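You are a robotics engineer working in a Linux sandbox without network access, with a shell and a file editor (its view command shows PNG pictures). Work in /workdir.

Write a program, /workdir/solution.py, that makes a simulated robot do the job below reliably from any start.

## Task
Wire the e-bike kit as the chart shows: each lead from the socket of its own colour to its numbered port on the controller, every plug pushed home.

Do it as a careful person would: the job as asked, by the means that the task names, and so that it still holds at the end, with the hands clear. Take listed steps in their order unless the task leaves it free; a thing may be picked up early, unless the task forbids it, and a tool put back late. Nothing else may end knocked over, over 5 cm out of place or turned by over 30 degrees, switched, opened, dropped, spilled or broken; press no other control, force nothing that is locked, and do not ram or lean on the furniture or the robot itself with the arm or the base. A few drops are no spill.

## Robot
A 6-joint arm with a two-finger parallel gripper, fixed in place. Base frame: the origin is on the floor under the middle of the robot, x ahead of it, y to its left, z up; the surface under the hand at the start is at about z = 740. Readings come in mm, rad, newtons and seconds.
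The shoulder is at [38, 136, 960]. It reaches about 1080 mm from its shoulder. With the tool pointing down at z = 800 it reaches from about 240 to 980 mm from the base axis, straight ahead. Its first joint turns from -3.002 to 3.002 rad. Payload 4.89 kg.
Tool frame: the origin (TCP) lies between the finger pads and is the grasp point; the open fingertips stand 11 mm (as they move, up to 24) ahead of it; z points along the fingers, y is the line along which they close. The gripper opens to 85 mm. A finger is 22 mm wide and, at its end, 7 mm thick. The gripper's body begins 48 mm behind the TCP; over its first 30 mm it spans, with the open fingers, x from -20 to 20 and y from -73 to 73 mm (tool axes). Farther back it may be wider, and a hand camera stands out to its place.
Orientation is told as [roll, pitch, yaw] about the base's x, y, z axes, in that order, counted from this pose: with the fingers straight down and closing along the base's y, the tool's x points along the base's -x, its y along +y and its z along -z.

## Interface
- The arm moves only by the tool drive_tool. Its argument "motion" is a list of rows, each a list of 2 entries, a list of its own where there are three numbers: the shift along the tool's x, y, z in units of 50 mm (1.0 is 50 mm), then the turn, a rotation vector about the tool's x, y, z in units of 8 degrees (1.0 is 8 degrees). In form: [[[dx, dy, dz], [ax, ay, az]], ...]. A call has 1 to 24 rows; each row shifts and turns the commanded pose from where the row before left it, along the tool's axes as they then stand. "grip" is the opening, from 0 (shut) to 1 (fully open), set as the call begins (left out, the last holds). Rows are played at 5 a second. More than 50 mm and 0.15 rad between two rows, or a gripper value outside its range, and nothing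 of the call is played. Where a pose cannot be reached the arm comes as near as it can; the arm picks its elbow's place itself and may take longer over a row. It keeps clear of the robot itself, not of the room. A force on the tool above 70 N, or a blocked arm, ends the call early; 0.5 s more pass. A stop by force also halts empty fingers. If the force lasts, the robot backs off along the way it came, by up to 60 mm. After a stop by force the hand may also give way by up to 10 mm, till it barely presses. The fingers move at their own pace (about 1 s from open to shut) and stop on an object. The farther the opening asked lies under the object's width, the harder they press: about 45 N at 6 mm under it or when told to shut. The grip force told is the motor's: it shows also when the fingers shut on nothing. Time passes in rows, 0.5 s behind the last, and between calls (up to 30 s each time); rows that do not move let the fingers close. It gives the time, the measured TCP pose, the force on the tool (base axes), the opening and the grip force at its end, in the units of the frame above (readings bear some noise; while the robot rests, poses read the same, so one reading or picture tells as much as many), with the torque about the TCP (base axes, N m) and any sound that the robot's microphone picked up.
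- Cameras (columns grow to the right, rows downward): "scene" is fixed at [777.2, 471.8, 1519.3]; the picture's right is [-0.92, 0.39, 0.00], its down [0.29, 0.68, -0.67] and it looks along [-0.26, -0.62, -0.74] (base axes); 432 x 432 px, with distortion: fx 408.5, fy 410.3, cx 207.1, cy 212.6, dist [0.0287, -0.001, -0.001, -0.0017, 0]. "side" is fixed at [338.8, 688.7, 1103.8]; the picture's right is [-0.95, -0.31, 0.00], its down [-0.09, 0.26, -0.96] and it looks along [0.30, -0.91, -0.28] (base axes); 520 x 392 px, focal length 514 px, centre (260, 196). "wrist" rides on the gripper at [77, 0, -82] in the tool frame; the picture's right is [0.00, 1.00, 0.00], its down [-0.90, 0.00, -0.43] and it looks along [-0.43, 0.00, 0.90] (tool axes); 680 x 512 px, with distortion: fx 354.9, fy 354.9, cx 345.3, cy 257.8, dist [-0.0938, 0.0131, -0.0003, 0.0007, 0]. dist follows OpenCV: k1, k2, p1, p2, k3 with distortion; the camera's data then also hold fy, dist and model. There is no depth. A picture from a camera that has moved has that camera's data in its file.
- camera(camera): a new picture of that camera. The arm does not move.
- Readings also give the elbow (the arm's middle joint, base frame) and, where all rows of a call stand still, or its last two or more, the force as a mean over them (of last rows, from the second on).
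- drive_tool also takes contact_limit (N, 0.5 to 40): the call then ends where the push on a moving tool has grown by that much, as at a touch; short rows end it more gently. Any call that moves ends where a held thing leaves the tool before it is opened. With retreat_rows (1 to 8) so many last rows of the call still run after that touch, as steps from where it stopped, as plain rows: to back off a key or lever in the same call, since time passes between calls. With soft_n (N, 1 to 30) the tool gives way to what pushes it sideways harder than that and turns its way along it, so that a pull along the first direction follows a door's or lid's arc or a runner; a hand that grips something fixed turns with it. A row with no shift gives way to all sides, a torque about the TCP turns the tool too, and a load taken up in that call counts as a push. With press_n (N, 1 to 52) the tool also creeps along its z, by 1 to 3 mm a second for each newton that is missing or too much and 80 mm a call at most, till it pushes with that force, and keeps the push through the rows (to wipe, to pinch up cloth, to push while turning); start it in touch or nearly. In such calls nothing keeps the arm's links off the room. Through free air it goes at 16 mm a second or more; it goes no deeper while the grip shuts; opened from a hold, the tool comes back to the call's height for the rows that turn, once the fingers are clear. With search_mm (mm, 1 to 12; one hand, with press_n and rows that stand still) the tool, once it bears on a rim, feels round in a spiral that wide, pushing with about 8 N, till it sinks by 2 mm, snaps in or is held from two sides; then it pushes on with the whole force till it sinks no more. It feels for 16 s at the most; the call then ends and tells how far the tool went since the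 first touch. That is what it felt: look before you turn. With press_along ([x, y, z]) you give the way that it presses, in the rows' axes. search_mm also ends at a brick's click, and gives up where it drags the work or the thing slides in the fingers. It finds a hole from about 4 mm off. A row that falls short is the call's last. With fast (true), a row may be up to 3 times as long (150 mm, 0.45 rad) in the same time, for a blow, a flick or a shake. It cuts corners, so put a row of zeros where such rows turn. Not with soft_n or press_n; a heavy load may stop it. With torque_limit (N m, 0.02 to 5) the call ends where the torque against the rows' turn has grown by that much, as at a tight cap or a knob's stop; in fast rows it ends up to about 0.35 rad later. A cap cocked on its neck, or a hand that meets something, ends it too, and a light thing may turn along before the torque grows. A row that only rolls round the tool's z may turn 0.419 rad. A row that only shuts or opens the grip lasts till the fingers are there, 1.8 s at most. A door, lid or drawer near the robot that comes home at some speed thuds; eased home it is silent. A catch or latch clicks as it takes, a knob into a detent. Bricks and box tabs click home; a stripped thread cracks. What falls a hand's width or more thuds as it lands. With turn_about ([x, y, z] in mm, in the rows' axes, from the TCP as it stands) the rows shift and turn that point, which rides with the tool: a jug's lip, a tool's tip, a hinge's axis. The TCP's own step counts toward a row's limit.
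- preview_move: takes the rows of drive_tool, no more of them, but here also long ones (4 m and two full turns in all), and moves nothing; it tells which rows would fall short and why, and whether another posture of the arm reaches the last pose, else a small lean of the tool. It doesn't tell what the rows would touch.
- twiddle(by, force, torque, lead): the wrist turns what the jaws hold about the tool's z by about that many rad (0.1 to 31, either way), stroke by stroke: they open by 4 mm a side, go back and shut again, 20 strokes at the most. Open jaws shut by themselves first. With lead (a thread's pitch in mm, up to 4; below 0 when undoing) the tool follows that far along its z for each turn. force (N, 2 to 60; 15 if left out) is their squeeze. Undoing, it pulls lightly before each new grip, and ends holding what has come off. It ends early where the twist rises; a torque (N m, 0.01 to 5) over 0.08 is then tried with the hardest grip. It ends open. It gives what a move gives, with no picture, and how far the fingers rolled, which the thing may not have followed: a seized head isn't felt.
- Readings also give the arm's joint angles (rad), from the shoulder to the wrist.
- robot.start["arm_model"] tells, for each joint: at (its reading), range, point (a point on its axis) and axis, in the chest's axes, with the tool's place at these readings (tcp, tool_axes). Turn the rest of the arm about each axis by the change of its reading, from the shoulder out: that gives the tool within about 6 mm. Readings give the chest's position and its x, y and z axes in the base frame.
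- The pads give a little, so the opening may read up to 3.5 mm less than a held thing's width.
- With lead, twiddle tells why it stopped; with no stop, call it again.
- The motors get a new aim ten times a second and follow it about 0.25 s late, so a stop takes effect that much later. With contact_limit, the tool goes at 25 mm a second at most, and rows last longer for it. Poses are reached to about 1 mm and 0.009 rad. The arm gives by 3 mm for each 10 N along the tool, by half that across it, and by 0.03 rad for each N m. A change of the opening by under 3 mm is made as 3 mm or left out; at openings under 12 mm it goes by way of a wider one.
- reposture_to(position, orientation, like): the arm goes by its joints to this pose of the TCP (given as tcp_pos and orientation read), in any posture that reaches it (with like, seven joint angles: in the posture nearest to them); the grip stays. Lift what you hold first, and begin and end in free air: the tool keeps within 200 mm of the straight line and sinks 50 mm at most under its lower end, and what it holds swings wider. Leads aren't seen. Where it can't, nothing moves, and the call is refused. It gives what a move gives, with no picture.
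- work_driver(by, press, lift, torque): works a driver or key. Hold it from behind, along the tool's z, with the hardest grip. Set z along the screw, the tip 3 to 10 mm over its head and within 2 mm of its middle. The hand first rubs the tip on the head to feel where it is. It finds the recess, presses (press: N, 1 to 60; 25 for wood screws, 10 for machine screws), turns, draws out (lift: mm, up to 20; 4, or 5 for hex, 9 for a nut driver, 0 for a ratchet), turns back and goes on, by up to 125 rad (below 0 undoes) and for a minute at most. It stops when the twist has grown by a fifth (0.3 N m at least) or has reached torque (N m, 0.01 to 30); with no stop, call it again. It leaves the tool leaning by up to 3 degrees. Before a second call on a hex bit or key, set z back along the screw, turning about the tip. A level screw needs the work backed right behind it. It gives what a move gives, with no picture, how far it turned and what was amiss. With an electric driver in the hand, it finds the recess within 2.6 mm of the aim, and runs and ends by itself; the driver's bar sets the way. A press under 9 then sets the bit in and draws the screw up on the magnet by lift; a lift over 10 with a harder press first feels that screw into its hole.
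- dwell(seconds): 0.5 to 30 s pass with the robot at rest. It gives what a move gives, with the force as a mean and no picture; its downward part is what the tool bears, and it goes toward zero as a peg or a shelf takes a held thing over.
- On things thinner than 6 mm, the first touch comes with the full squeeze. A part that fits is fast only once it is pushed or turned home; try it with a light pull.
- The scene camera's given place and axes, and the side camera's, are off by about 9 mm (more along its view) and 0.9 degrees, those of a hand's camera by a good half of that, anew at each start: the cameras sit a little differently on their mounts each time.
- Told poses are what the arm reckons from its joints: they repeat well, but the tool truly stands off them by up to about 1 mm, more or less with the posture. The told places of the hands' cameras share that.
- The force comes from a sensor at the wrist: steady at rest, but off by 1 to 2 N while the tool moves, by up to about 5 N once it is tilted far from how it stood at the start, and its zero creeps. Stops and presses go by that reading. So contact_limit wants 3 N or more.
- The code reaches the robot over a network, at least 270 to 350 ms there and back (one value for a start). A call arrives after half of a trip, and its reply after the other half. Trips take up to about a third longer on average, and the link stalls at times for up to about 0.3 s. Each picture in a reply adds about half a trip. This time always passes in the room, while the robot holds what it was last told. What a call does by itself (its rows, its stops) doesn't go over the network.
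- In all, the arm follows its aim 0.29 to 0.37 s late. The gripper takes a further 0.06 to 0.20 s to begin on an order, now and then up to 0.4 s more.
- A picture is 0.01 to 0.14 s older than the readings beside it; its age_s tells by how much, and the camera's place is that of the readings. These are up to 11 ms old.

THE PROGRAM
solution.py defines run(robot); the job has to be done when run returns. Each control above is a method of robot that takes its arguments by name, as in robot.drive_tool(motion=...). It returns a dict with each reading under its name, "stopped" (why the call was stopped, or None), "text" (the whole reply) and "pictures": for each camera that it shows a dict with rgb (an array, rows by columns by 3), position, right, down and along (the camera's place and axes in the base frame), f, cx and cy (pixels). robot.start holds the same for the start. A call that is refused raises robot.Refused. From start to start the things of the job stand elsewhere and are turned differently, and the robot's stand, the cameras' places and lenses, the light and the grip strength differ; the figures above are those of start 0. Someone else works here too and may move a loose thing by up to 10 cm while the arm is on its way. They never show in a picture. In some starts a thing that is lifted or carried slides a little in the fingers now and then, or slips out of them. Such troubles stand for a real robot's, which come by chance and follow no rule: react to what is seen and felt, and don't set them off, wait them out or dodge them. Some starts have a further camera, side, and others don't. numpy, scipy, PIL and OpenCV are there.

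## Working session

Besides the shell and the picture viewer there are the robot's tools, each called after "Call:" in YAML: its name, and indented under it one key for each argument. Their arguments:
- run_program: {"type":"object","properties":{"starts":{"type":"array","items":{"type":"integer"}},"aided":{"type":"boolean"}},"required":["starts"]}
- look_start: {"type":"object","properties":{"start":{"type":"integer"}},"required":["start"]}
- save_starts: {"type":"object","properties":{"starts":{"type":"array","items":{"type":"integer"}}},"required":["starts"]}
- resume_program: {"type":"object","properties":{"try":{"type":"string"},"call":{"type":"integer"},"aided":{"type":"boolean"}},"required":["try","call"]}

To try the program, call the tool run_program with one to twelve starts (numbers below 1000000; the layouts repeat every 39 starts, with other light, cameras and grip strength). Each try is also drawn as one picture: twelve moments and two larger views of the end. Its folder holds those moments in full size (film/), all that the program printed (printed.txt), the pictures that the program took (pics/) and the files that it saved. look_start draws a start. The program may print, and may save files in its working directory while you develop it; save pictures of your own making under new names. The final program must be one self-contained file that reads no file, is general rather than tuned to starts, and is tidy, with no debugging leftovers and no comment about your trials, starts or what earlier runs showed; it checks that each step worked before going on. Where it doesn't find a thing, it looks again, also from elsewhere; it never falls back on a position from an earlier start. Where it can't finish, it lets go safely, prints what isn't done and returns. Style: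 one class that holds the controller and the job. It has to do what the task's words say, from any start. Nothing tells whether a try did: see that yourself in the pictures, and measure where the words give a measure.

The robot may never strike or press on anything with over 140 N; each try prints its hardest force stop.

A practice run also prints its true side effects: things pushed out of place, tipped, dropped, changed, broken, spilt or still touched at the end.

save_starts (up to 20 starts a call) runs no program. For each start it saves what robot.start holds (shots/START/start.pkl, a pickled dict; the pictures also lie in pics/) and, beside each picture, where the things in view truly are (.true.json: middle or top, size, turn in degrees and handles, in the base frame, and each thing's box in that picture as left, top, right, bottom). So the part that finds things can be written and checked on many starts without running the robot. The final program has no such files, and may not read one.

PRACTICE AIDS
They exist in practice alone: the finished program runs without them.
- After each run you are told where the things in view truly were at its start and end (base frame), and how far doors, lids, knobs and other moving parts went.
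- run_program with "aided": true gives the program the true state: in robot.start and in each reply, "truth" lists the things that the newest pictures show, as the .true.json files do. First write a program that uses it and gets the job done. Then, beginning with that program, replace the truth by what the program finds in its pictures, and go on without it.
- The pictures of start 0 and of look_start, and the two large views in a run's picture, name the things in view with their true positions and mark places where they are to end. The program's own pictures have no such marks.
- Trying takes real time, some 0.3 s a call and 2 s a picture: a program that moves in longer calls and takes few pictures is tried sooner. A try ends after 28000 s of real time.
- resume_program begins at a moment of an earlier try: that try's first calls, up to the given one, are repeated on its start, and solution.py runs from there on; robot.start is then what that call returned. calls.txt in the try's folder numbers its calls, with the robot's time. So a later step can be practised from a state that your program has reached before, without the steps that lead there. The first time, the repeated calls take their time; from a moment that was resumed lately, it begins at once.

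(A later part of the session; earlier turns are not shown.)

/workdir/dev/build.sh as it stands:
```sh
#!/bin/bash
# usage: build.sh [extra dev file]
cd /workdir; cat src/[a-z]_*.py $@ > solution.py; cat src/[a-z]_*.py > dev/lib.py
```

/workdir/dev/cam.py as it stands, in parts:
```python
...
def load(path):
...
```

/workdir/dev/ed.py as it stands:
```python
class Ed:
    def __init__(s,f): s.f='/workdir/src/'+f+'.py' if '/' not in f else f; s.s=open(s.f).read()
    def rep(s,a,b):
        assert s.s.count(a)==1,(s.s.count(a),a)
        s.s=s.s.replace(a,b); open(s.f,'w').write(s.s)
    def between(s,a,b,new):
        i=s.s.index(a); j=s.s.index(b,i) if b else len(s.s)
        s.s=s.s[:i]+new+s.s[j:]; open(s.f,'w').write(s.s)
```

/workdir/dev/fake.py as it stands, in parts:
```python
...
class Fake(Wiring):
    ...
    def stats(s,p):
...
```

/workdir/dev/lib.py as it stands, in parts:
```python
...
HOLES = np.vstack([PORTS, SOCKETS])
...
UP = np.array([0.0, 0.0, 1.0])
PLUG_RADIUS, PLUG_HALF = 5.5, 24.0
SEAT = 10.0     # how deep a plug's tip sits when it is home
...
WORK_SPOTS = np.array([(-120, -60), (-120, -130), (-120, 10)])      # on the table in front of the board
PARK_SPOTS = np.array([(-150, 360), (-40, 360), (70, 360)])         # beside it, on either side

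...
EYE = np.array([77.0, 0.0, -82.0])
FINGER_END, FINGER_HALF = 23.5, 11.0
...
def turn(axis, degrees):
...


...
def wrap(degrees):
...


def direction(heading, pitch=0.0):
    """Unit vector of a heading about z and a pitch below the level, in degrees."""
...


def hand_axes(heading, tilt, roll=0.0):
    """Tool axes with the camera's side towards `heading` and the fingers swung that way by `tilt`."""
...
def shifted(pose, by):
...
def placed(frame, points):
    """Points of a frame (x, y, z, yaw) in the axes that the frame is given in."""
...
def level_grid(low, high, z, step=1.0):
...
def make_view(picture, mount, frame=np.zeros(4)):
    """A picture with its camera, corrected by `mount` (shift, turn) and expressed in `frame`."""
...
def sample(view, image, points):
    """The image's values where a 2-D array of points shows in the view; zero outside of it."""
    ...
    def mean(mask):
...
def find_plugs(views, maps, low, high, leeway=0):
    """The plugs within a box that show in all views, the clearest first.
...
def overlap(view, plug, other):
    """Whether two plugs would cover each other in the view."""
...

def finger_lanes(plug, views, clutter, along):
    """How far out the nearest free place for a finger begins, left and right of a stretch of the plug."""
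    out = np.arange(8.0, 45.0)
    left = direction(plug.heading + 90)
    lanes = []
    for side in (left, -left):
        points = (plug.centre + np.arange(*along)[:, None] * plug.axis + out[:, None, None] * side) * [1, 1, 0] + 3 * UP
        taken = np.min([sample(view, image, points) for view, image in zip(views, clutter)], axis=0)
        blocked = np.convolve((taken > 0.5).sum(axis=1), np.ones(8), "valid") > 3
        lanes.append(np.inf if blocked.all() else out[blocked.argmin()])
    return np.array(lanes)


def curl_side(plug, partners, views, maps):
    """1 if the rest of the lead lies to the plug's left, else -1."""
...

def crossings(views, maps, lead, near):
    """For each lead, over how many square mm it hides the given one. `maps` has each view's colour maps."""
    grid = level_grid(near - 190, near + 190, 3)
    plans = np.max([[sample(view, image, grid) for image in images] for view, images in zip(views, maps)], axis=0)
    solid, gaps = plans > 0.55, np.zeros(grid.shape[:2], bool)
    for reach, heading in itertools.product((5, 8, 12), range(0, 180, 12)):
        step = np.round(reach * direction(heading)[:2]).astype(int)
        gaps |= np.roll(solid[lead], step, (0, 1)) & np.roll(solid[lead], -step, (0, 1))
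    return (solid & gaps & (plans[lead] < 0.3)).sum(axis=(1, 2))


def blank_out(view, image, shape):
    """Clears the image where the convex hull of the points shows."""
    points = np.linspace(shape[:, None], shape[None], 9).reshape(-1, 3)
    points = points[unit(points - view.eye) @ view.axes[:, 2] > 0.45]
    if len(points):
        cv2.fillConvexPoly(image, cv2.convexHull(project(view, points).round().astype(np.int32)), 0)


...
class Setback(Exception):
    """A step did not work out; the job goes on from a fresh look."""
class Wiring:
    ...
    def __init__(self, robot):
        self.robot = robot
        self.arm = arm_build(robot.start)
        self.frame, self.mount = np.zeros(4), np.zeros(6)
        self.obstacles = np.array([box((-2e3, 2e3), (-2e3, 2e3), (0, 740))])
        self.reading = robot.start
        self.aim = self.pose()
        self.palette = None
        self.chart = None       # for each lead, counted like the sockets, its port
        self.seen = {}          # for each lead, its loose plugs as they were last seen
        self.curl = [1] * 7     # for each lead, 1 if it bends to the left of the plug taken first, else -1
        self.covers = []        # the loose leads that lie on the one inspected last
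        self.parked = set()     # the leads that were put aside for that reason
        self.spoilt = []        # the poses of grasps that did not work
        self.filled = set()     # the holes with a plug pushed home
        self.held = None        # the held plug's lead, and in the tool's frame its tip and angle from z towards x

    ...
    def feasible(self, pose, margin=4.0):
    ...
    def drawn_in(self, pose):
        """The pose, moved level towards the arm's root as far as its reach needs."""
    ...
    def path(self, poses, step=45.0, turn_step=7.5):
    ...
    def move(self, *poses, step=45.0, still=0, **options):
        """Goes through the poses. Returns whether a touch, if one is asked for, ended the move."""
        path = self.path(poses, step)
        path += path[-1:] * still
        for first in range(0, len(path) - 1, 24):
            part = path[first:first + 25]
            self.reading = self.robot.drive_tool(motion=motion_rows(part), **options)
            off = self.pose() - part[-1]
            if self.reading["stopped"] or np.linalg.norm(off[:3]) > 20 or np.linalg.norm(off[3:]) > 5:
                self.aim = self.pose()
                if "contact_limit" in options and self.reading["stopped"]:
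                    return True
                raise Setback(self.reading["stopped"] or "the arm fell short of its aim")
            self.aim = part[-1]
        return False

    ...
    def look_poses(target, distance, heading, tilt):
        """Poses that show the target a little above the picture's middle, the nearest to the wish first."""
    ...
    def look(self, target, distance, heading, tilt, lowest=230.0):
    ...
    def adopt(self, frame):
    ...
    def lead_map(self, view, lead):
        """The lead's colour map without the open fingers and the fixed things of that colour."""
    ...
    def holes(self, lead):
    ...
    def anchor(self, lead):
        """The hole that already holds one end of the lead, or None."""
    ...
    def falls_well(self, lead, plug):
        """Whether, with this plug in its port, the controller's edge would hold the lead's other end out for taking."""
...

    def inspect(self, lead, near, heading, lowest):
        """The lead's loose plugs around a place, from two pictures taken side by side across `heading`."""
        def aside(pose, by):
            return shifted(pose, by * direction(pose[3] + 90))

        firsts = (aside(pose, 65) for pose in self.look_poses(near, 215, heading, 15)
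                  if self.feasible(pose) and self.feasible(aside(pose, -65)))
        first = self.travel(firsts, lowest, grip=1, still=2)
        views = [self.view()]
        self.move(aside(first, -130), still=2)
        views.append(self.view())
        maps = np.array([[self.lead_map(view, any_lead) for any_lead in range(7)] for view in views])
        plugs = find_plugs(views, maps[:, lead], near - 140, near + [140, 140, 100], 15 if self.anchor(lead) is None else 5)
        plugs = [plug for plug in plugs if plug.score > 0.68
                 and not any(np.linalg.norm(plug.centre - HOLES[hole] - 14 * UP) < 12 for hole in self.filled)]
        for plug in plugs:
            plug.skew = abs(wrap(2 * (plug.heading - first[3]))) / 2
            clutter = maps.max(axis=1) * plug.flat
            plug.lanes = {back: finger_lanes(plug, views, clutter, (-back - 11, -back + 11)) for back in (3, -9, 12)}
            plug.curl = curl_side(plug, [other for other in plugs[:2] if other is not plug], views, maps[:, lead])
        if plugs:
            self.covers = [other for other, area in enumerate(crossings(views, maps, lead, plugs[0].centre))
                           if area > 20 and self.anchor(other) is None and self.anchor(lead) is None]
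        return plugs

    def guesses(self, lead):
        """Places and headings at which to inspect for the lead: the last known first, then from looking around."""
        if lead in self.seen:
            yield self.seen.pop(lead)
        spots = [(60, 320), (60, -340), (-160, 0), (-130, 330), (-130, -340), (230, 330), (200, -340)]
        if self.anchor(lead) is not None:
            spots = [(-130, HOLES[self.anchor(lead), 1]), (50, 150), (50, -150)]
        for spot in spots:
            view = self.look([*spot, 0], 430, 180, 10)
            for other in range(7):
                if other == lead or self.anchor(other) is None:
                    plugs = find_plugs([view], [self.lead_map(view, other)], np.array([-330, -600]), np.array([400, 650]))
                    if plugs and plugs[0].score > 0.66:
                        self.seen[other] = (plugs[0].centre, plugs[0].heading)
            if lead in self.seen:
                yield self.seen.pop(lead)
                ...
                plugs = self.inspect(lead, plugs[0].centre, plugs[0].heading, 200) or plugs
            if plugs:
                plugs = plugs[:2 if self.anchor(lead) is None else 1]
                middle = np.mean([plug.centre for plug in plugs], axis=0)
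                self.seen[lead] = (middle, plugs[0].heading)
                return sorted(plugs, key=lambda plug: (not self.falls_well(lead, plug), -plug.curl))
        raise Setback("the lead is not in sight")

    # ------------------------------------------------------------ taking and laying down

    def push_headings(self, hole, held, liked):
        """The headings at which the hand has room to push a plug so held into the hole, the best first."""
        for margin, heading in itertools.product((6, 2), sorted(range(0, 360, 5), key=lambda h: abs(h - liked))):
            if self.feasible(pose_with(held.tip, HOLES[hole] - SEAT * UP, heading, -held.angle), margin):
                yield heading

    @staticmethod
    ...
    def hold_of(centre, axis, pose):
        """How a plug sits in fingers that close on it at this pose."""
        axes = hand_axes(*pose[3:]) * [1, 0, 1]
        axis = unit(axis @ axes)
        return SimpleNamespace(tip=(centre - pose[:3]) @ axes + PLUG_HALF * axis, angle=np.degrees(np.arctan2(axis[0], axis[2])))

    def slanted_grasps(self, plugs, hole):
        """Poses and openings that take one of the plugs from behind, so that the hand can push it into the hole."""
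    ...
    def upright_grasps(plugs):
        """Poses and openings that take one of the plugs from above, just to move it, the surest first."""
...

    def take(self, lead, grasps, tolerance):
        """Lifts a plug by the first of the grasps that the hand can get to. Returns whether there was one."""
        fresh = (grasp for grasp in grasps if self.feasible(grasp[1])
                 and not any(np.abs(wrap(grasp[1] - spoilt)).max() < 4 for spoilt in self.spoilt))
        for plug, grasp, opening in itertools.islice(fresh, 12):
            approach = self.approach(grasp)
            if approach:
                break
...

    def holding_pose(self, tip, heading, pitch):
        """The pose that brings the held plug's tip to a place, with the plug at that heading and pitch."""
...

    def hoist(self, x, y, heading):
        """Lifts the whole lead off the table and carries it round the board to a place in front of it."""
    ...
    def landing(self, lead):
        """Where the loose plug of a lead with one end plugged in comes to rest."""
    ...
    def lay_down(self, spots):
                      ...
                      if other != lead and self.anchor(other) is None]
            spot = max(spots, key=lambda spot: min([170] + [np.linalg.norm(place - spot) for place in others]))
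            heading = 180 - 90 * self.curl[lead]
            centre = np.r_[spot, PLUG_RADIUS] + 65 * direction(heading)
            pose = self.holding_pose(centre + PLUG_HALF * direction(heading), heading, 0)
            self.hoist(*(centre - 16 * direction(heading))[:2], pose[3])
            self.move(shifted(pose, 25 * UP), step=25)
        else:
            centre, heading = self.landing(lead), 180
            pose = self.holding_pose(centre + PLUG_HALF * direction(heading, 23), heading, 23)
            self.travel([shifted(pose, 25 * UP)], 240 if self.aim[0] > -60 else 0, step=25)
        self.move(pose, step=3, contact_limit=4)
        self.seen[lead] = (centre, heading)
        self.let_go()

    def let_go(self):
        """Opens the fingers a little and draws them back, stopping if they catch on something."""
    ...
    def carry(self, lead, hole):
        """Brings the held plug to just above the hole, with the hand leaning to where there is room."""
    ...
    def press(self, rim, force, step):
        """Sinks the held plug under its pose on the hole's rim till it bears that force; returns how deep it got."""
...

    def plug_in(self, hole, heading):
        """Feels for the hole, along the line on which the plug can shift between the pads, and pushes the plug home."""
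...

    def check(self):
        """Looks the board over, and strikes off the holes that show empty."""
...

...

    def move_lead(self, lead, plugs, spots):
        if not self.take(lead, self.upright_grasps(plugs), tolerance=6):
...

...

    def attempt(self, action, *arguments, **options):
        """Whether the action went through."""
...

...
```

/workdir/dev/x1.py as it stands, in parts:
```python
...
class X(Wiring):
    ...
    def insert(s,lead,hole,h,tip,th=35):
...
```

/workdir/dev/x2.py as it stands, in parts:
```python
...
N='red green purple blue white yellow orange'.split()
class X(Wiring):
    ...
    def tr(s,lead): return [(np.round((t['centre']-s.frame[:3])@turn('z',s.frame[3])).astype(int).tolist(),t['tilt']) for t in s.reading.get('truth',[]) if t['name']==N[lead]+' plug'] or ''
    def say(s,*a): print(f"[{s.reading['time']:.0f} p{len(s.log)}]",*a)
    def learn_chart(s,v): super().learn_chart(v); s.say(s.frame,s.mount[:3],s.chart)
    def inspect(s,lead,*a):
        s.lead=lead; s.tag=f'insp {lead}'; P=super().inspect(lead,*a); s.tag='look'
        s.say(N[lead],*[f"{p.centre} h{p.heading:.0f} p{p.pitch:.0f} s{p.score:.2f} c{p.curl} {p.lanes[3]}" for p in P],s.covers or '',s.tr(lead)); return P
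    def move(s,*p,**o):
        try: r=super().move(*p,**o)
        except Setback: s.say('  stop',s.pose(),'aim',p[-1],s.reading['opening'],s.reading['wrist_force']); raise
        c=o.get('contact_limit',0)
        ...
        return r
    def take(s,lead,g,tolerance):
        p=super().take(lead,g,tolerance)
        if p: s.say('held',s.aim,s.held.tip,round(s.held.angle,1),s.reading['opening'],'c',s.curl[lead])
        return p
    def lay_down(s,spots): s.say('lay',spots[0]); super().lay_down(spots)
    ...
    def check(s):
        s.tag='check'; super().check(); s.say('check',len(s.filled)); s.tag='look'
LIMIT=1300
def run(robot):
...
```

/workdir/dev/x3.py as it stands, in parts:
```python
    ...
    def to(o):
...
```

View /workdir/dev/m.png

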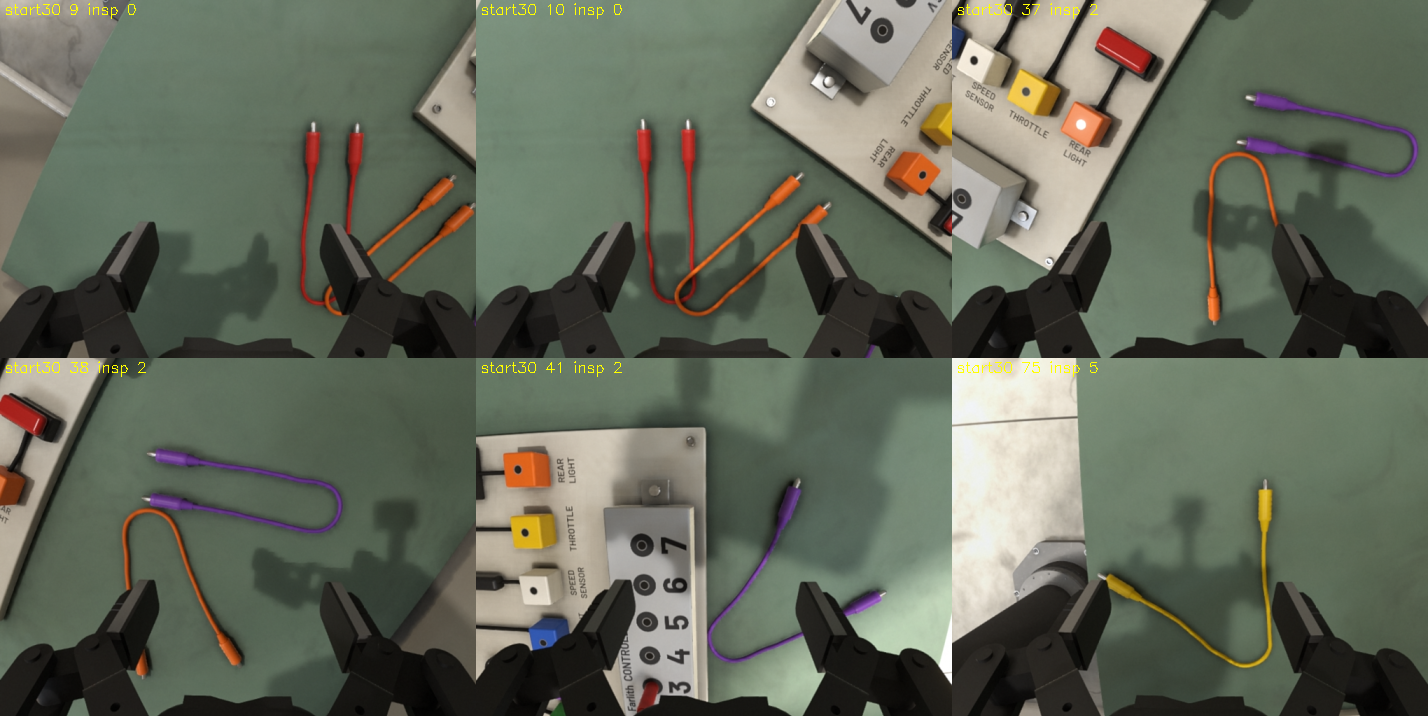

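```bash
cd /workdir && python3 - <<'E'
import sys; sys.path.insert(0,'dev')
from ed import Ed
a=Ed('a_geo')
a.rep("PARK_SPOTS = np.array([(-150, 360), (-40, 360), (70, 360)])         #","PARK_SPOTS = np.array([(-20, 360), (-100, 360), (70, 360)])         #")
a.rep("PLUG_RADIUS, PLUG_HALF = 5.5, 24.0","PLUG_RADIUS, PLUG_HALF, CABLE_RADIUS = 5.5, 24.0, 2.2")
b=Ed('b_see')
b.between("def crossings(","def blank_out",'''def crossings(plans, lead):
    """For each lead, over how many square mm it hides the given one. `plans` are their colour maps on a 1 mm grid."""
    solid, gaps = plans > 0.55, np.zeros(plans.shape[1:], bool)
    for reach, heading in itertools.product((5, 8, 12), range(0, 180, 12)):
        step = np.round(reach * direction(heading)[:2]).astype(int)
        gaps |= np.roll(solid[lead], step, (0, 1)) & np.roll(solid[lead], -step, (0, 1))
    return (solid & gaps & (plans[lead] < 0.3)).sum(axis=(1, 2))


def cable_stretches(plan, grid):
    """Some places and headings along a cable, from its colour map on a 1 mm grid."""
    xx, xy, yy = (ndimage.gaussian_filter(plan, 2.5, order=order) for order in ((2, 0), (1, 1), (0, 2)))
    ridge = (np.hypot(xx - yy, 2 * xy) > 0.055) & (plan > 0.6)
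    stretches = [SimpleNamespace(centre=centre, heading=heading, axis=direction(heading))
                 for centre, heading in zip(grid[ridge], np.degrees(np.arctan2(2 * xy, xx - yy))[ridge] / 2)]
    kept = []
    for stretch in stretches:
        if all(np.linalg.norm(stretch.centre - other.centre) > 14 for other in kept):
            kept.append(stretch)
    return kept


''')
e=Ed('d_job')
e.rep('''        self.covers = []        # the loose leads that lie on the one inspected last
        self.parked = set()     # the leads that were put aside for that reason
''','''        self.parked = set()     # the leads that were put aside because they lay on another
''')
e.rep("# the held plug's lead, and in the tool's frame its tip and angle from z towards x","# what the fingers hold, and how")
e.rep('''if "contact_limit" in options and self.reading["stopped"]:''','''if self.reading["stopped"] and options.keys() & {"contact_limit", "search_mm"}:''')
e.between("    def inspect(self","    # ------------------------------------------------------------ taking",'''    def inspect(self, lead, near, heading, lowest):
        """What two pictures, taken side by side across `heading`, show of the lead; None if no loose plug of it."""
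        def aside(pose, by):
            return shifted(pose, by * direction(pose[3] + 90))

        firsts = (aside(pose, 65) for pose in self.look_poses(near, 215, heading, 15)
                  if self.feasible(pose) and self.feasible(aside(pose, -65)))
        first = self.travel(firsts, lowest, grip=1, still=2)
        views = [self.view()]
        self.move(aside(first, -130), still=2)
        views.append(self.view())
        maps = np.array([[self.lead_map(view, any_lead) for any_lead in range(7)] for view in views])
        whole = self.anchor(lead) is None
        seated = [SimpleNamespace(centre=HOLES[hole] + (PLUG_HALF - SEAT) * UP, axis=-UP) for hole in self.filled]
        plugs = [plug for plug in find_plugs(views, maps[:, lead], near - 140, near + [140, 140, 100], 15 if whole else 5)
                 if plug.score > 0.68 and not any(all(overlap(view, plug, other) for view in views) for other in seated)]
        plugs = plugs[:1 + whole]
        if not plugs:
            return None
        clutter = maps.max(axis=1)
        for plug in plugs:
            plug.lanes = {back: finger_lanes(plug, views, clutter * plug.flat, back) for back in (3, -9, 12)}
            plug.curl = curl_side(plug, [other for other in plugs if other is not plug], views, maps[:, lead])
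        grid = level_grid(plugs[0].centre - 190, plugs[0].centre + 190, CABLE_RADIUS)
        plans = np.array([[sample(view, image, grid) for image in images] for view, images in zip(views, maps)])
        cable = cable_stretches(plans.min(axis=0)[lead], grid) if whole else []
        for stretch in cable:
            stretch.lanes = {0: finger_lanes(stretch, views, clutter, 0)}
        covers = [other for other, area in enumerate(crossings(plans.max(axis=0), lead))
                  if area > 20 and whole and self.anchor(other) is None]
        return SimpleNamespace(plugs=plugs, cable=cable, covers=covers, heading=first[3])

    def guesses(self, lead):
        """Places and headings at which to inspect for the lead: the last known first, then from looking around."""
        if lead in self.seen:
            yield self.seen.pop(lead)
        if self.anchor(lead) is not None:
            for heading in (150, 210, 30, 330, 90, 270):
                yield HOLES[self.anchor(lead)] * [1, 1, 0.5] + 120 * direction(heading), heading
        for spot in [(60, 320), (60, -340), (-160, 0), (-130, 330), (-130, -340), (230, 330), (200, -340), (80, 0)]:
            view = self.look([*spot, 0], 430, 180, 10)
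            for other in range(7):
                if other == lead or self.anchor(other) is None:
                    plugs = find_plugs([view], [self.lead_map(view, other)], np.array([-330, -600]), np.array([450, 650]))
                    if plugs and plugs[0].score > 0.66:
                        self.seen[other] = (plugs[0].centre, plugs[0].heading)
            if lead in self.seen:
                yield self.seen.pop(lead)

    def locate(self, lead):
        """A sight of the lead: its loose plugs, the one to take first in front, its cable and the leads that lie on it."""
        for near, heading in self.guesses(lead):
            sight = self.inspect(lead, near, heading, 230)
            if sight:
                best = sight.plugs[0]
                sideways = abs(wrap(2 * (best.heading - sight.heading))) > 60
                if np.linalg.norm(best.centre - near) > 70 or (sideways and not best.flat):
                    sight = self.inspect(lead, best.centre, best.heading, 200) or sight
                self.seen[lead] = (np.mean([plug.centre for plug in sight.plugs], axis=0), sight.plugs[0].heading)
                sight.plugs.sort(key=lambda plug: (not self.falls_well(lead, plug), -plug.curl))
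                return sight
        raise Setback("the lead is not in sight")

''')
e.rep('''"""How a plug sits in fingers that close on it at this pose."""''','''"""A plug's tip, and its axis's angle from z towards x, in the frame of a tool that closes on it at this pose."""''')
e.between("    def take(self","    def holding_pose",'''    def take(self, lead, grasps, firmly):
        """Lifts the lead by the first of the grasps that the hand can get to. Returns whether there was one."""
        fresh = (grasp for grasp in grasps if self.feasible(grasp[1])
                 and not any(np.abs(wrap(grasp[1] - spoilt)).max() < 4 for spoilt in self.spoilt))
        for plug, grasp, opening in itertools.islice(fresh, 12):
            approach = self.approach(grasp)
            if approach:
                break
        else:
            return False
        self.spoilt.append(grasp)
        self.move(*approach, step=35, grip=opening / 85, still=2)
        self.aim = self.pose()
        touched = self.move(shifted(grasp, -3 * UP * plug.flat), step=1.5, contact_limit=3.5)
        high = self.pose()[2] - grasp[2]
        if touched and high > (2 if firmly and plug.flat else 5.5):
            raise Setback("the fingers met something beside the plug")
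        self.move(self.aim, grip=0, still=2)
        if self.reading["opening"] < (9 if firmly else 2):
            raise Setback("the fingers missed the plug")
        self.held = self.hold_of(plug.centre + (plug.flat and high < 1.5) * high * UP, plug.axis, self.pose())
        vars(self.held).update(lead=lead, plug=plug, grasp=self.pose(), width=self.reading["opening"])
        if self.anchor(lead) is None:
            self.curl[lead] = plug.curl
        self.move(self.drawn_in(shifted(self.aim, 50 * UP)), step=15)
        self.spoilt.pop()
        return True

    def holding(self):
        return self.held is not None and self.reading["opening"] > 0.6 * self.held.width

''')
e.between("            spot = max(spots","        else:\n            centre, heading = self.landing",'''            spot = max(spots, key=lambda spot: min([170] + [np.linalg.norm(place - spot) for place in others]))
            plug, grasp = self.held.plug, self.held.grasp
            for swing, lean in itertools.product((0, -25, 25, 180), (1, 0.5, 0)):
                heading = 180 - 90 * self.curl[lead] + swing
                centre = np.r_[spot, PLUG_RADIUS] + 65 * direction(heading)
                pose = np.r_[placed(np.r_[centre, heading - plug.heading], grasp[:3] - plug.centre),
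                             grasp[3] + heading - plug.heading, lean * grasp[4:]]
                if self.feasible(pose):
                    break
            self.hoist(*(pose[:3] + FINGER_END * hand_axes(*pose[3:])[:, 2] - 16 * direction(heading))[:2], pose[3])
            self.move(shifted(pose, 25 * UP), step=25)
''')
e.between("    def plug_in(self","    def check(self",'''    def feel(self, rim, width):
        """Lets the held plug feel round for the hole. Returns its pose on the rim where it sank in, or None."""
        touch = self.aim[2]
        self.move(self.aim, still=4, press_n=9, search_mm=width, press_along=(-UP @ hand_axes(*rim[3:])).tolist())
        self.aim = self.pose()
        if self.aim[2] > max(touch - 2, rim[2] - 3):
            return None
        along = direction(rim[3])
        off = (self.aim - rim)[:3] @ along
        if abs(off) > 1.5 and not self.snapped():
            # A plug that is off this way has mostly swung between the pads; with its tip in the hole, this rights it.
            self.move(shifted(self.aim, -0.6 * off * along - 2 * UP), step=1)
        return np.r_[self.aim[:2], rim[2:]]

    def snapped(self):
        return "snap" in self.reading["text"]

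    def plug_in(self, hole, heading):
        """Sets the held plug into the hole and pushes till it is heard to snap home."""
        rim = self.holding_pose(HOLES[hole], heading, 90)
        for surely_in, width in ((2.5, 5), (np.inf, 5), (np.inf, 9)):
            if not self.holding():
                raise Setback("the plug left the fingers")
            self.aim = self.pose()
            self.move(np.r_[self.aim[:2], rim[2] + 5, rim[3:]], shifted(rim, 4 * UP), step=5, still=2)
            self.aim = self.pose()
            spot = rim if self.press(rim, 7, step=1) > surely_in or self.snapped() else self.feel(rim, width)
            for force in (20, 26):
                if spot is not None and not self.snapped():
                    self.press(spot, force, step=1.6)
            if self.snapped():
                self.filled.add(hole)
                return
        raise Setback("the plug did not go in")

''')
e.between("    def move_lead(self","    def attempt(self",'''    def move_lead(self, lead, sight, spots):
        """Lays the lead elsewhere, taking it by a plug, or by its cable if no plug is within reach."""
        if not self.take(lead, self.upright_grasps(sight.plugs), firmly=False):
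            grasps = [(sight.plugs[0], pose, opening) for _, pose, opening in self.upright_grasps(sight.cable)]
            if not self.take(lead, grasps, firmly=False):
                raise Setback("the lead is out of reach")
        self.lay_down(spots)

    def advance(self, lead):
        """Plugs in one end of the lead, or makes it ready for that: uncovers it, or lays it where it can be taken."""
        hole = next(hole for hole in self.holes(lead) if hole not in self.filled)
        sight = self.locate(lead)
        cover = next((other for other in sight.covers if other not in self.parked), None)
        suitable = [plug for plug in sight.plugs if self.falls_well(lead, plug)]
        if cover is not None:
            self.parked.add(cover)
            self.seen.setdefault(cover, self.seen[lead])
            self.move_lead(cover, self.locate(cover), PARK_SPOTS * [1, np.sign(sight.plugs[0].centre[1])])
        elif self.take(lead, self.slanted_grasps(suitable, hole), firmly=True):
            self.plug_in(hole, self.carry(lead, hole))
            self.seen[lead] = (self.landing(lead), 180)
            self.let_go()
        else:
            self.move_lead(lead, sight, WORK_SPOTS)

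    def recover(self):
        """Frees the hand after a setback."""
        if self.holding():
            self.attempt(self.move, self.drawn_in(shifted(self.aim, 40 * UP)), step=10)
            if self.attempt(self.lay_down, WORK_SPOTS):
                return
        if self.held:
            self.seen[self.held.lead] = (np.r_[self.aim[:2], PLUG_RADIUS], self.aim[3])
        self.attempt(self.let_go)

''')
b.between("def finger_lanes","    out = np.arange(8.0",'''def finger_lanes(plug, views, clutter, back):
    """How far out the nearest free place for a finger begins, left and right, `back` mm behind the plug's middle."""
''')
b.rep("np.arange(*along)[:, None] * plug.axis + out","along[:, None] * plug.axis + out")
b.rep("    out = np.arange(8.0, 45.0)\n","    along, out = np.arange(-FINGER_HALF, FINGER_HALF) - back, np.arange(8.0, 45.0)\n")
x=Ed('/workdir/dev/x2.py')
x.between("    def inspect","    def move",'''    def inspect(s,lead,*a):
        s.lead=lead; s.tag=f'insp {lead}'; S=super().inspect(lead,*a); s.tag='look'
        s.say(N[lead],*([f"{p.centre} h{p.heading:.0f} p{p.pitch:.0f} s{p.score:.2f} c{p.curl}"+(f" {p.lanes[3]}" if p.lanes[3].max()>8 else '') for p in S.plugs]+[len(S.cable),S.covers or ''] if S else ['NONE']),s.tr(lead)); return S
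    def feel(s,rim,w):
        t=s.reading['time']; r=super().feel(rim,w); s.say('  FEEL',w,r is not None,(s.pose()-rim)[:3],s.tr(s.lead)); return r
''')
x.rep("def take(s,lead,g,tolerance):\n        p=super().take(lead,g,tolerance)","def take(s,lead,g,firmly):\n        p=super().take(lead,g,firmly)")
x.rep("s.say('held',","s.say('held' if firmly else 'HELD',")
x.rep("LIMIT=1300","LIMIT=1400")
E
dev/build.sh dev/x2.py; grep -h -i -o ".\{60\}snap.\{60\}" runs/00[789]*/printed.txt | head -3
cat > dev/replay.py <<'E'
from fake import *
import time
class Replay(Fake):
    """inspect on logged pictures"""
    def __init__(s,run,i):
        s.L=pickle.load(open(f'runs/{run}/log.pkl','rb')); super().__init__(int(run.split('start')[1])%39); s.at(i)
    def at(s,i):
        e=s.L[i]; s.i=i; s.adopt(e['frame']); s.mount=e['mount']; s.palette=e['pal']; s.filled=set(e['filled']); s.aim=e['pose']
    def travel(s,*a,**k): return s.L[s.i]['pose']
    def view(s):
        e=s.L[s.i]; s.i+=1; v=make_view(e['pic'],s.mount,s.frame); v.pose=e['pose']; return v
    def insp(s):
        near=np.mean([e['pose'][:3]+hand_axes(*e['pose'][3:])@(EYE+215*turn('y',-17.5)@UP) for e in s.L[s.i:s.i+2]],axis=0)
        return s.inspect(int(s.L[s.i]['tag'][5]),near,0,0)
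E
cat > dev/t_cab.py <<'E'
from replay import *
w=Replay('012_start30',57); t=time.time(); S=w.insp(); print(time.time()-t,[(c.centre[:2],int(c.heading)) for c in S.cable])
G=w.upright_grasps(S.cable); print(len(G),time.time()-t)
for i,g in itertools.islice(((i,g) for i,g in enumerate(G) if w.feasible(g[1])),5): print(i,g[1],g[2],w.stats(g[1]),bool(w.approach(g[1])),time.time()-t)
E
python3 dev/t_cab.py | sed 's/array//g'
```

```text
2.285808563232422 [(([264., 396.]), 88), (([268., 322.]), -85), (([270., 302.]), -84), (([272., 268.]), 89), (([272., 283.]), -86), (([305., 393.]), -83), (([307., 377.]), -82), (([310., 358.]), -82), (([311., 301.]), -86), (([311., 316.]), 89), (([311., 331.]), 89), (([312., 271.]), 88)]
3000 2.4883697032928467
1063 [259. 393.  28.  58.  30.   6.] 34.0 [ 23.  20. 797.  38.] False 2.6958999633789062
1215 [258. 393.  29.  73.  30.  12.] 26.5 [ 23.  22. 795.  52.] True 2.7794151306152344
1372 [259. 393.  28. 238. -30.  -6.] 34.0 [ 23.  20. 797. 132.] True 2.8309895992279053
1439 [263. 320.  29.  80.  15.  12.] 26.5 [ 24.   9. 807.  64.] True 2.916059970855713
1455 [267. 267.  29.  74.  15.  12.] 26.5 [  5.  22. 795.  62.] True 2.987852096557617
```

```bash
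cd /workdir && python3 - <<'E'
import sys; sys.path.insert(0,'dev')
from ed import Ed
e=Ed('d_job')
e.rep("plans = np.array([[sample(view, image, grid) for image in images] for view, images in zip(views, maps)])","plans = np.max([[sample(view, image, grid) for image in images] for view, images in zip(views, maps)], axis=0)")
e.rep("plans.min(axis=0)[lead]","plans[lead]")
e.rep("crossings(plans.max(axis=0), lead)","crossings(plans, lead)")
E
dev/build.sh dev/x2.py; python3 dev/t_cab.py | sed 's/array//g'; sed -i 's/,57)/,53)/' dev/t_cab.py;  python3 dev/t_cab.py | sed 's/array//g'
```

```text
2.5722849369049072 [(([263., 361.]), -82), (([263., 376.]), 85), (([263., 391.]), -87), (([266., 338.]), -82), (([266., 405.]), 63), (([268., 313.]), -85), (([270., 292.]), -85), (([271., 278.]), -89), (([276., 233.]), -77), (([276., 415.]), 27), (([290., 416.]), -14), (([301., 406.]), -59), (([305., 389.]), -83), (([307., 373.]), -81), (([310., 304.]), -86), (([310., 319.]), 89), (([310., 334.]), 87), (([310., 352.]), -86), (([312., 280.]), -88)]
4750 3.046290874481201
295 [263. 401.  26.  49.  30.   0.] 26.5 [ 23.  11. 806.  30.] True 3.1633784770965576
301 [272. 412.  26.  27.  30.   0.] 19.0 [ 23.   8. 808.   7.] True 3.3285064697265625
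373 [262. 402.  27.  64.  30.   6.] 19.0 [ 23.  10. 806.  43.] False 3.457159996032715
457 [260. 372.  26.  56.  30.   0.] 34.0 [ 23.  16. 801.  39.] True 3.5405218601226807
464 [263. 401.  26. 229. -30.   0.] 26.5 [ 23.  11. 806. 140.] True 3.5775790214538574
3.0738742351531982 [(([179., 272.]), 75), (([263., 366.]), -87), (([264., 380.]), 89), (([264., 395.]), 84), (([265., 351.]), -81), (([267., 327.]), -85), (([268., 311.]), -85), (([269., 409.]), 53), (([270., 280.]), -86), (([270., 295.]), -86), (([282., 415.]), 8), (([296., 411.]), -37), (([304., 395.]), -81), (([306., 380.]), -83), (([309., 361.]), -81), (([310., 295.]), -87), (([310., 310.]), -89), (([310., 325.]), 89), (([310., 340.]), 87), (([311., 280.]), -89)]
5000 3.5520966053009033
25 [179. 272.  24.  91.   0.   0.] 26.5 [ 12.  34. 781.  78.] True 3.6241092681884766
37 [176. 272.  25.  76.   0.   6.] 19.0 [  7.  58. 758.  63.] True 3.6927967071533203
48 [179. 274.  26.  91. -15.   0.] 26.5 [ 23.  15. 801.  74.] True 3.7598984241485596
55 [179. 272.  24. 271.   0.   0.] 26.5 [ 12.  34. 781.  92.] True 3.787593364715576
67 [177. 274.  27.  76. -15.   6.] 19.0 [ 18.  23. 793.  59.] True 3.858269214630127
```

```bash
cd /workdir && python3 - <<'E'
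import sys; sys.path.insert(0,'dev')
from ed import Ed
e=Ed('d_job')
e.rep("(0, 180), (0, -15, 15, -30, 30), (0, -15, 15, -30, 30), (0, -6, 6, -12, 12))","(0, 180), (0, -15, 15, -30, 30), (0, -14, 14, -28, 28, -42, 42), (0, -6, 6, -12, 12))")
e.rep("-FINGER_HALF * tilt / 40","-FINGER_HALF * tilt / 42")
b=Ed('b_see')
b.rep('''    ridge = (np.hypot(xx - yy, 2 * xy) > 0.055) & (plan > 0.6)
''','''    pieces = ndimage.label(plan > 0.5)[0]
    ridge = (np.hypot(xx - yy, 2 * xy) > 0.055) & (plan > 0.6) & (np.bincount(pieces.ravel())[pieces] > 200)
''')
E
dev/build.sh dev/x2.py; python3 dev/t_cab.py | sed 's/array//g' | cut -c1-100
```

```text
3.0342659950256348 [(([263., 366.]), -87), (([264., 380.]), 89), (([264., 395.]), 84), (([265., 351.
6650 3.6747140884399414
253 [264. 403.  25.  54.  42.   0.] 19.0 [ 13.  27. 787.  33.] False 3.8202126026153564
327 [261. 388.  25.  69.  42.   0.] 26.5 [ 20.  11. 804.  52.] False 3.9422097206115723
426 [264. 403.  25. 234. -42.   0.] 19.0 [ 13.  27. 787. 137.] False 4.008076190948486
524 [261. 388.  25. 249. -42.   0.] 26.5 [  6.  11. 804. 118.] True 4.053869724273682
565 [265. 406.  26.  39.  28.   0.] 26.5 [ 23.   8. 809.  19.] True 4.130828619003296
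```

Call:
run_program:
  starts: [30,23,5,36,38,22,26,9]
  aided: true

```text
start 30: the program ran to its end; ended at 1411 s after 570 calls; force stops 0; side effects: none; picture: runs/014_start30/film.png
truly, at the start (base frame, mm): red lead middle [699.0, -369.0, 743.0]; red plug middle [630.0, -300.0, 746.0], turned 34.0 degrees; red plug middle [663.0, -278.0, 746.0], turned 34.0 degrees; green lead middle [795.0, 360.0, 743.0]; green plug middle [786.0, 263.0, 746.0], turned 7.0 degrees; green plug middle [826.0, 268.0, 746.0], turned 7.0 degrees; purple lead middle [958.0, -407.0, 743.0]; purple plug middle [905.0, -325.0, 746.0], turned 22.0 degrees; purple plug middle [942.0, -311.0, 746.0], turned 22.0 degrees; blue lead middle [623.0, 205.0, 743.0]; blue plug middle [602.0, 110.0, 746.0], turned 0.0 degrees; blue plug middle [642.0, 110.0, 746.0], turned 0.0 degrees; white lead middle [1028.0, 316.0, 743.0]; white plug middle [1013.0, 220.0, 746.0], turned 4.0 degrees; white plug middle [1053.0, 222.0, 746.0], turned 4.0 degrees; yellow lead middle [922.0, 354.0, 743.0]
truly, at the end (base frame, mm): red lead middle [774.0, 97.0, 816.0]; red plug middle [842.0, 126.0, 788.0], turned 78.0 degrees; red plug middle [738.0, 2.0, 800.0], turned -11.0 degrees; green lead middle [796.0, 119.0, 834.0]; green plug middle [737.0, 66.0, 800.0], turned 169.0 degrees; green plug middle [842.0, 73.0, 788.0], turned -80.0 degrees; purple lead middle [777.0, 21.0, 845.0]; purple plug middle [842.0, 22.0, 788.0], turned 106.0 degrees; purple plug middle [737.0, -62.0, 800.0], turned -12.0 degrees; blue lead middle [818.0, 34.0, 863.0]; blue plug middle [737.0, 34.0, 800.0], turned 169.0 degrees; blue plug middle [842.0, -30.0, 788.0], turned -99.0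 degrees; white lead middle [571.0, -52.0, 750.0]; white plug middle [622.0, -72.0, 746.0], turned 125.0 degrees; white plug middle [618.0, -26.0, 746.0], turned 171.0 degrees; yellow lead middle [819.0, -59.0, 864.0]

start 23: the program ran to its end; ended at 1430 s after 601 calls; force stops 0; side effects: none; picture: runs/014_start23/film.png
truly, at the start (base frame, mm): red lead middle [572.0, -296.0, 743.0]; red plug middle [616.0, -209.0, 746.0], turned -38.0 degrees; red plug middle [647.0, -233.0, 746.0], turned -38.0 degrees; green lead middle [816.0, 264.0, 743.0]; green plug middle [781.0, 175.0, 746.0], turned -10.0 degrees; green plug middle [819.0, 166.0, 746.0], turned -7.0 degrees; purple lead middle [940.0, -413.0, 743.0]; purple plug middle [874.0, -341.0, 746.0], turned 31.0 degrees; purple plug middle [909.0, -321.0, 746.0], turned 31.0 degrees; blue lead middle [696.0, 307.0, 743.0]; blue plug middle [699.0, 210.0, 746.0], turned 15.0 degrees; blue plug middle [738.0, 219.0, 746.0], turned 15.0 degrees; white lead middle [991.0, 279.0, 743.0]; white plug middle [1013.0, 184.0, 746.0], turned 26.0 degrees; white plug middle [1050.0, 201.0, 746.0], turned 26.0 degrees; yellow lead middle [890.0, 319.0, 743.0]
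truly, at the end (base frame, mm): red lead middle [768.0, 49.0, 833.0]; red plug middle [842.0, 76.0, 788.0], turned 103.0 degrees; red plug middle [737.0, -48.0, 800.0], turned -9.0 degrees; green lead middle [801.0, 53.0, 872.0]; green plug middle [737.0, 17.0, 800.0], turned 171.0 degrees; green plug middle [842.0, 24.0, 788.0], turned -77.0 degrees; purple lead middle [780.0, -28.0, 847.0]; purple plug middle [842.0, -28.0, 788.0], turned 105.0 degrees; purple plug middle [737.0, -112.0, 800.0], turned -7.0 degrees; blue lead middle [821.0, -12.0, 845.0]; blue plug middle [737.0, -16.0, 800.0], turned 171.0 degrees; blue plug middle [842.0, -80.0, 788.0], turned -86.0 degrees; white lead middle [823.0, -151.0, 811.0]; white plug middle [842.0, -131.0, 788.0], turned -144.0 degrees; white plug middle [737.0, -176.0, 800.0], turned -165.0 degrees; yellow lead middle [608.0, -168.0, 743.0]

start 5: the program ran to its end; ended at 1414 s after 557 calls; force stops 0; side effects: none; picture: runs/014_start5/film.png
truly, at the start (base frame, mm): red lead middle [584.0, -581.0, 744.0]; red plug middle [523.0, -506.0, 746.0], turned 26.0 degrees; red plug middle [557.0, -487.0, 746.0], turned 16.0 degrees; green lead middle [658.0, 104.0, 743.0]; green plug middle [682.0, 10.0, 746.0], turned 27.0 degrees; green plug middle [718.0, 27.0, 746.0], turned 27.0 degrees; purple lead middle [850.0, -600.0, 743.0]; purple plug middle [798.0, -518.0, 746.0], turned 21.0 degrees; purple plug middle [836.0, -504.0, 746.0], turned 21.0 degrees; blue lead middle [506.0, 65.0, 743.0]; blue plug middle [519.0, -31.0, 746.0], turned 21.0 degrees; blue plug middle [557.0, -17.0, 746.0], turned 21.0 degrees; white lead middle [898.0, 191.0, 744.0]; white plug middle [843.0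, 110.0, 746.0], turned -111.0 degrees; white plug middle [885.0, 93.0, 746.0], turned -17.0 degrees; yellow lead middle [852.0, 103.0, 743.0]
truly, at the end (base frame, mm): red lead middle [670.0, -101.0, 831.0]; red plug middle [742.0, -74.0, 788.0], turned 101.0 degrees; red plug middle [637.0, -198.0, 800.0], turned -8.0 degrees; green lead middle [703.0, -89.0, 862.0]; green plug middle [638.0, -134.0, 801.0], turned 171.0 degrees; green plug middle [742.0, -126.0, 788.0], turned -82.0 degrees; purple lead middle [680.0, -178.0, 846.0]; purple plug middle [742.0, -178.0, 788.0], turned 126.0 degrees; purple plug middle [637.0, -262.0, 800.0], turned -10.0 degrees; blue lead middle [719.0, -166.0, 860.0]; blue plug middle [637.0, -166.0, 800.0], turned 173.0 degrees; blue plug middle [742.0, -230.0, 788.0], turned -63.0 degrees; white lead middle [723.0, -301.0, 812.0]; white plug middle [742.0, -282.0, 788.0], turned -100.0 degrees; white plug middle [637.0, -326.0, 800.0], turned -171.0 degrees; yellow lead middle [509.0, -386.0, 743.0]

start 36: the program ran to its end; ended at 809 s after 354 calls; force stops 0; side effects: none; picture: runs/014_start36/film.png
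truly, at the start (base frame, mm): red lead middle [571.0, -517.0, 743.0]; red plug middle [529.0, -429.0, 746.0], turned 15.0 degrees; red plug middle [568.0, -419.0, 746.0], turned 15.0 degrees; green lead middle [700.0, 157.0, 743.0]; green plug middle [687.0, 61.0, 746.0], turned 5.0 degrees; green plug middle [727.0, 64.0, 746.0], turned 5.0 degrees; purple lead middle [735.0, -545.0, 743.0]; purple plug middle [770.0, -455.0, 746.0], turned -32.0 degrees; purple plug middle [804.0, -476.0, 746.0], turned -32.0 degrees; blue lead middle [586.0, 172.0, 743.0]; blue plug middle [542.0, 85.0, 746.0], turned -14.0 degrees; blue plug middle [581.0, 75.0, 746.0], turned -14.0 degrees; white lead middle [893.0, 200.0, 744.0]; white plug middle [874.0, 105.0, 746.0], turned -28.0 degrees; white plug middle [916.0, 104.0, 746.0], turned 2.0 degrees; yellow lead middle [865.0, 175.0, 743.0]
truly, at the end (base frame, mm): red lead middle [670.0, -52.0, 830.0]; red plug middle [742.0, -24.0, 788.0], turned 103.0 degrees; red plug middle [637.0, -148.0, 800.0], turned -10.0 degrees; green lead middle [701.0, -44.0, 867.0]; green plug middle [637.0, -84.0, 800.0], turned 170.0 degrees; green plug middle [742.0, -76.0, 788.0], turned -80.0 degrees; purple lead middle [679.0, -128.0, 847.0]; purple plug middle [742.0, -128.0, 788.0], turned 106.0 degrees; purple plug middle [637.0, -212.0, 800.0], turned -10.0 degrees; blue lead middle [716.0, -117.0, 863.0]; blue plug middle [637.0, -116.0, 800.0], turned 171.0 degrees; blue plug middle [742.0, -180.0, 788.0], turned -67.0 degrees; white lead middle [723.0, -251.0, 812.0]; white plug middle [742.0, -232.0, 788.0], turned -127.0 degrees; white plug middle [637.0, -276.0, 800.0], turned -169.0 degrees; yellow lead middle [719.0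, -208.0, 864.0]

start 38: the program ran to its end; ended at 854 s after 366 calls; force stops 0; side effects: none; picture: runs/014_start38/film.png
truly, at the start (base frame, mm): red lead middle [477.0, -357.0, 743.0]; red plug middle [509.0, -265.0, 746.0], turned -31.0 degrees; red plug middle [543.0, -285.0, 746.0], turned -31.0 degrees; green lead middle [666.0, 344.0, 743.0]; green plug middle [636.0, 252.0, 746.0], turned -6.0 degrees; green plug middle [675.0, 247.0, 746.0], turned 40.0 degrees; purple lead middle [831.0, -368.0, 743.0]; purple plug middle [772.0, -291.0, 746.0], turned 26.0 degrees; purple plug middle [808.0, -274.0, 746.0], turned 26.0 degrees; blue lead middle [474.0, 203.0, 743.0]; blue plug middle [437.0, 114.0, 746.0], turned -10.0 degrees; blue plug middle [476.0, 106.0, 746.0], turned -10.0 degrees; white lead middle [822.0, 389.0, 743.0]; white plug middle [811.0, 294.0, 746.0], turned 4.0 degrees; white plug middle [848.0, 293.0, 746.0], turned 8.0 degrees; yellow lead middle [700.0, 315.0, 746.0]
truly, at the end (base frame, mm): red lead middle [621.0, 98.0, 828.0]; red plug middle [692.0, 126.0, 788.0], turned 100.0 degrees; red plug middle [587.0, 2.0, 800.0], turned -10.0 degrees; green lead middle [650.0, 108.0, 868.0]; green plug middle [587.0, 66.0, 800.0], turned 171.0 degrees; green plug middle [692.0, 75.0, 788.0], turned -75.0 degrees; purple lead middle [627.0, 22.0, 846.0]; purple plug middle [692.0, 23.0, 788.0], turned 108.0 degrees; purple plug middle [587.0, -62.0, 800.0], turned -10.0 degrees; blue lead middle [664.0, 29.0, 870.0]; blue plug middle [587.0, 34.0, 800.0], turned 171.0 degrees; blue plug middle [692.0, -29.0, 788.0], turned -97.0 degrees; white lead middle [673.0, -98.0, 812.0]; white plug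 middle [692.0, -81.0, 789.0], turned -102.0 degrees; white plug middle [587.0, -126.0, 800.0], turned -169.0 degrees; yellow lead middle [669.0, -57.0, 864.0]

start 22: the program ran to its end; ended at 1493 s after 657 calls; force stops 0; side effects: none; picture: runs/014_start22/film.png
truly, at the start (base frame, mm): red lead middle [451.0, -525.0, 743.0]; red plug middle [466.0, -428.0, 746.0], turned -21.0 degrees; red plug middle [504.0, -443.0, 746.0], turned -21.0 degrees; green lead middle [653.0, 147.0, 743.0]; green plug middle [631.0, 52.0, 746.0], turned -1.0 degrees; green plug middle [671.0, 51.0, 746.0], turned -1.0 degrees; purple lead middle [792.0, -537.0, 743.0]; purple plug middle [790.0, -440.0, 746.0], turned -10.0 degrees; purple plug middle [829.0, -447.0, 746.0], turned -10.0 degrees; blue lead middle [521.0, 150.0, 743.0]; blue plug middle [548.0, 56.0, 746.0], turned 29.0 degrees; blue plug middle [583.0, 75.0, 746.0], turned 29.0 degrees; white lead middle [898.0, 163.0, 743.0]; white plug middle [823.0, 100.0, 746.0], turned -37.0 degrees; white plug middle [855.0, 76.0, 746.0], turned -37.0 degrees; yellow lead middle [730.0, 227.0, 743.0]
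truly, at the end (base frame, mm): red lead middle [620.0, -52.0, 826.0]; red plug middle [692.0, -24.0, 788.0], turned 104.0 degrees; red plug middle [587.0, -148.0, 800.0], turned -9.0 degrees; green lead middle [651.0, -43.0, 867.0]; green plug middle [587.0, -84.0, 800.0], turned 170.0 degrees; green plug middle [692.0, -76.0, 788.0], turned -76.0 degrees; purple lead middle [628.0, -128.0, 846.0]; purple plug middle [692.0, -128.0, 788.0], turned 105.0 degrees; purple plug middle [587.0, -212.0, 800.0], turned -9.0 degrees; blue lead middle [666.0, -119.0, 866.0]; blue plug middle [587.0, -116.0, 800.0], turned 171.0 degrees; blue plug middle [692.0, -180.0, 788.0], turned -70.0 degrees; white lead middle [588.0, -207.0, 829.0]; white plug middle [499.0, -231.0, 753.0], turned -166.0 degrees; white plug middle [587.0, -276.0, 800.0], turned -169.0 degrees; yellow lead middle [670.0, -207.0, 861.0]

start 26: the program ran to its end; ended at 1138 s after 438 calls; force stops 0; side effects: none; picture: runs/014_start26/film.png
truly, at the start (base frame, mm): red lead middle [583.0, -440.0, 743.0]; red plug middle [606.0, -346.0, 746.0], turned -26.0 degrees; red plug middle [642.0, -364.0, 746.0], turned -26.0 degrees; green lead middle [740.0, 295.0, 743.0]; green plug middle [732.0, 198.0, 746.0], turned 8.0 degrees; green plug middle [772.0, 203.0, 746.0], turned 8.0 degrees; purple lead middle [865.0, -419.0, 743.0]; purple plug middle [826.0, -330.0, 746.0], turned 13.0 degrees; purple plug middle [865.0, -322.0, 746.0], turned 13.0 degrees; blue lead middle [533.0, 137.0, 743.0]; blue plug middle [563.0, 45.0, 746.0], turned 30.0 degrees; blue plug middle [597.0, 64.0, 746.0], turned 30.0 degrees; white lead middle [946.0, 273.0, 743.0]; white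 plug middle [969.0, 178.0, 746.0], turned 27.0 degrees; white plug middle [1005.0, 196.0, 746.0], turned 27.0 degrees; yellow lead middle [835.0, 256.0, 743.0]
truly, at the end (base frame, mm): red lead middle [718.0, 47.0, 829.0]; red plug middle [792.0, 76.0, 788.0], turned 121.0 degrees; red plug middle [687.0, -48.0, 800.0], turned -9.0 degrees; green lead middle [752.0, 56.0, 869.0]; green plug middle [687.0, 16.0, 800.0], turned 169.0 degrees; green plug middle [792.0, 24.0, 788.0], turned -82.0 degrees; purple lead middle [729.0, -28.0, 847.0]; purple plug middle [792.0, -28.0, 788.0], turned 107.0 degrees; purple plug middle [687.0, -112.0, 800.0], turned -11.0 degrees; blue lead middle [767.0, -17.0, 863.0]; blue plug middle [687.0, -16.0, 800.0], turned 171.0 degrees; blue plug middle [792.0, -80.0, 788.0], turned -99.0 degrees; white lead middle [736.0, -117.0, 824.0]; white plug middle [792.0, -132.0, 788.0], turned -141.0 degrees; white plug middle [687.0, -176.0, 800.0], turned -140.0 degrees; yellow lead middle [770.0, -109.0, 862.0]

start 9: the program ran to its end; ended at 872 s after 367 calls; force stops 0; side effects: none; picture: runs/014_start9/film.png
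truly, at the start (base frame, mm): red lead middle [582.0, -538.0, 743.0]; red plug middle [523.0, -460.0, 746.0], turned 26.0 degrees; red plug middle [559.0, -443.0, 746.0], turned 27.0 degrees; green lead middle [667.0, 196.0, 743.0]; green plug middle [636.0, 104.0, 746.0], turned -6.0 degrees; green plug middle [676.0, 100.0, 746.0], turned -6.0 degrees; purple lead middle [713.0, -535.0, 743.0]; purple plug middle [727.0, -437.0, 746.0], turned -16.0 degrees; purple plug middle [756.0, -452.0, 746.0], turned -13.0 degrees; blue lead middle [568.0, 184.0, 743.0]; blue plug middle [547.0, 89.0, 746.0], turned 1.0 degrees; blue plug middle [587.0, 89.0, 746.0], turned 1.0 degrees; white lead middle [849.0, 149.0, 743.0]; white plug middle [791.0, 72.0, 746.0], turned -25.0 degrees; white plug middle [827.0, 55.0, 746.0], turned -25.0 degrees; yellow lead middle [733.0, 185.0, 743.0]
truly, at the end (base frame, mm): red lead middle [620.0, -52.0, 830.0]; red plug middle [692.0, -24.0, 788.0], turned 102.0 degrees; red plug middle [587.0, -148.0, 800.0], turned -10.0 degrees; green lead middle [651.0, -42.0, 867.0]; green plug middle [587.0, -84.0, 800.0], turned 170.0 degrees; green plug middle [692.0, -75.0, 788.0], turned -86.0 degrees; purple lead middle [629.0, -128.0, 847.0]; purple plug middle [692.0, -128.0, 788.0], turned 104.0 degrees; purple plug middle [587.0, -212.0, 801.0], turned -8.0 degrees; blue lead middle [668.0, -116.0, 862.0]; blue plug middle [587.0, -116.0, 800.0], turned 170.0 degrees; blue plug middle [692.0, -180.0, 788.0], turned -95.0 degrees; white lead middle [672.0, -250.0, 812.0]; white plug middle [692.0, -232.0, 789.0], turned -111.0 degrees; white plug middle [587.0, -276.0, 800.0], turned -168.0 degrees; yellow lead middle [668.0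, -210.0, 866.0]
```

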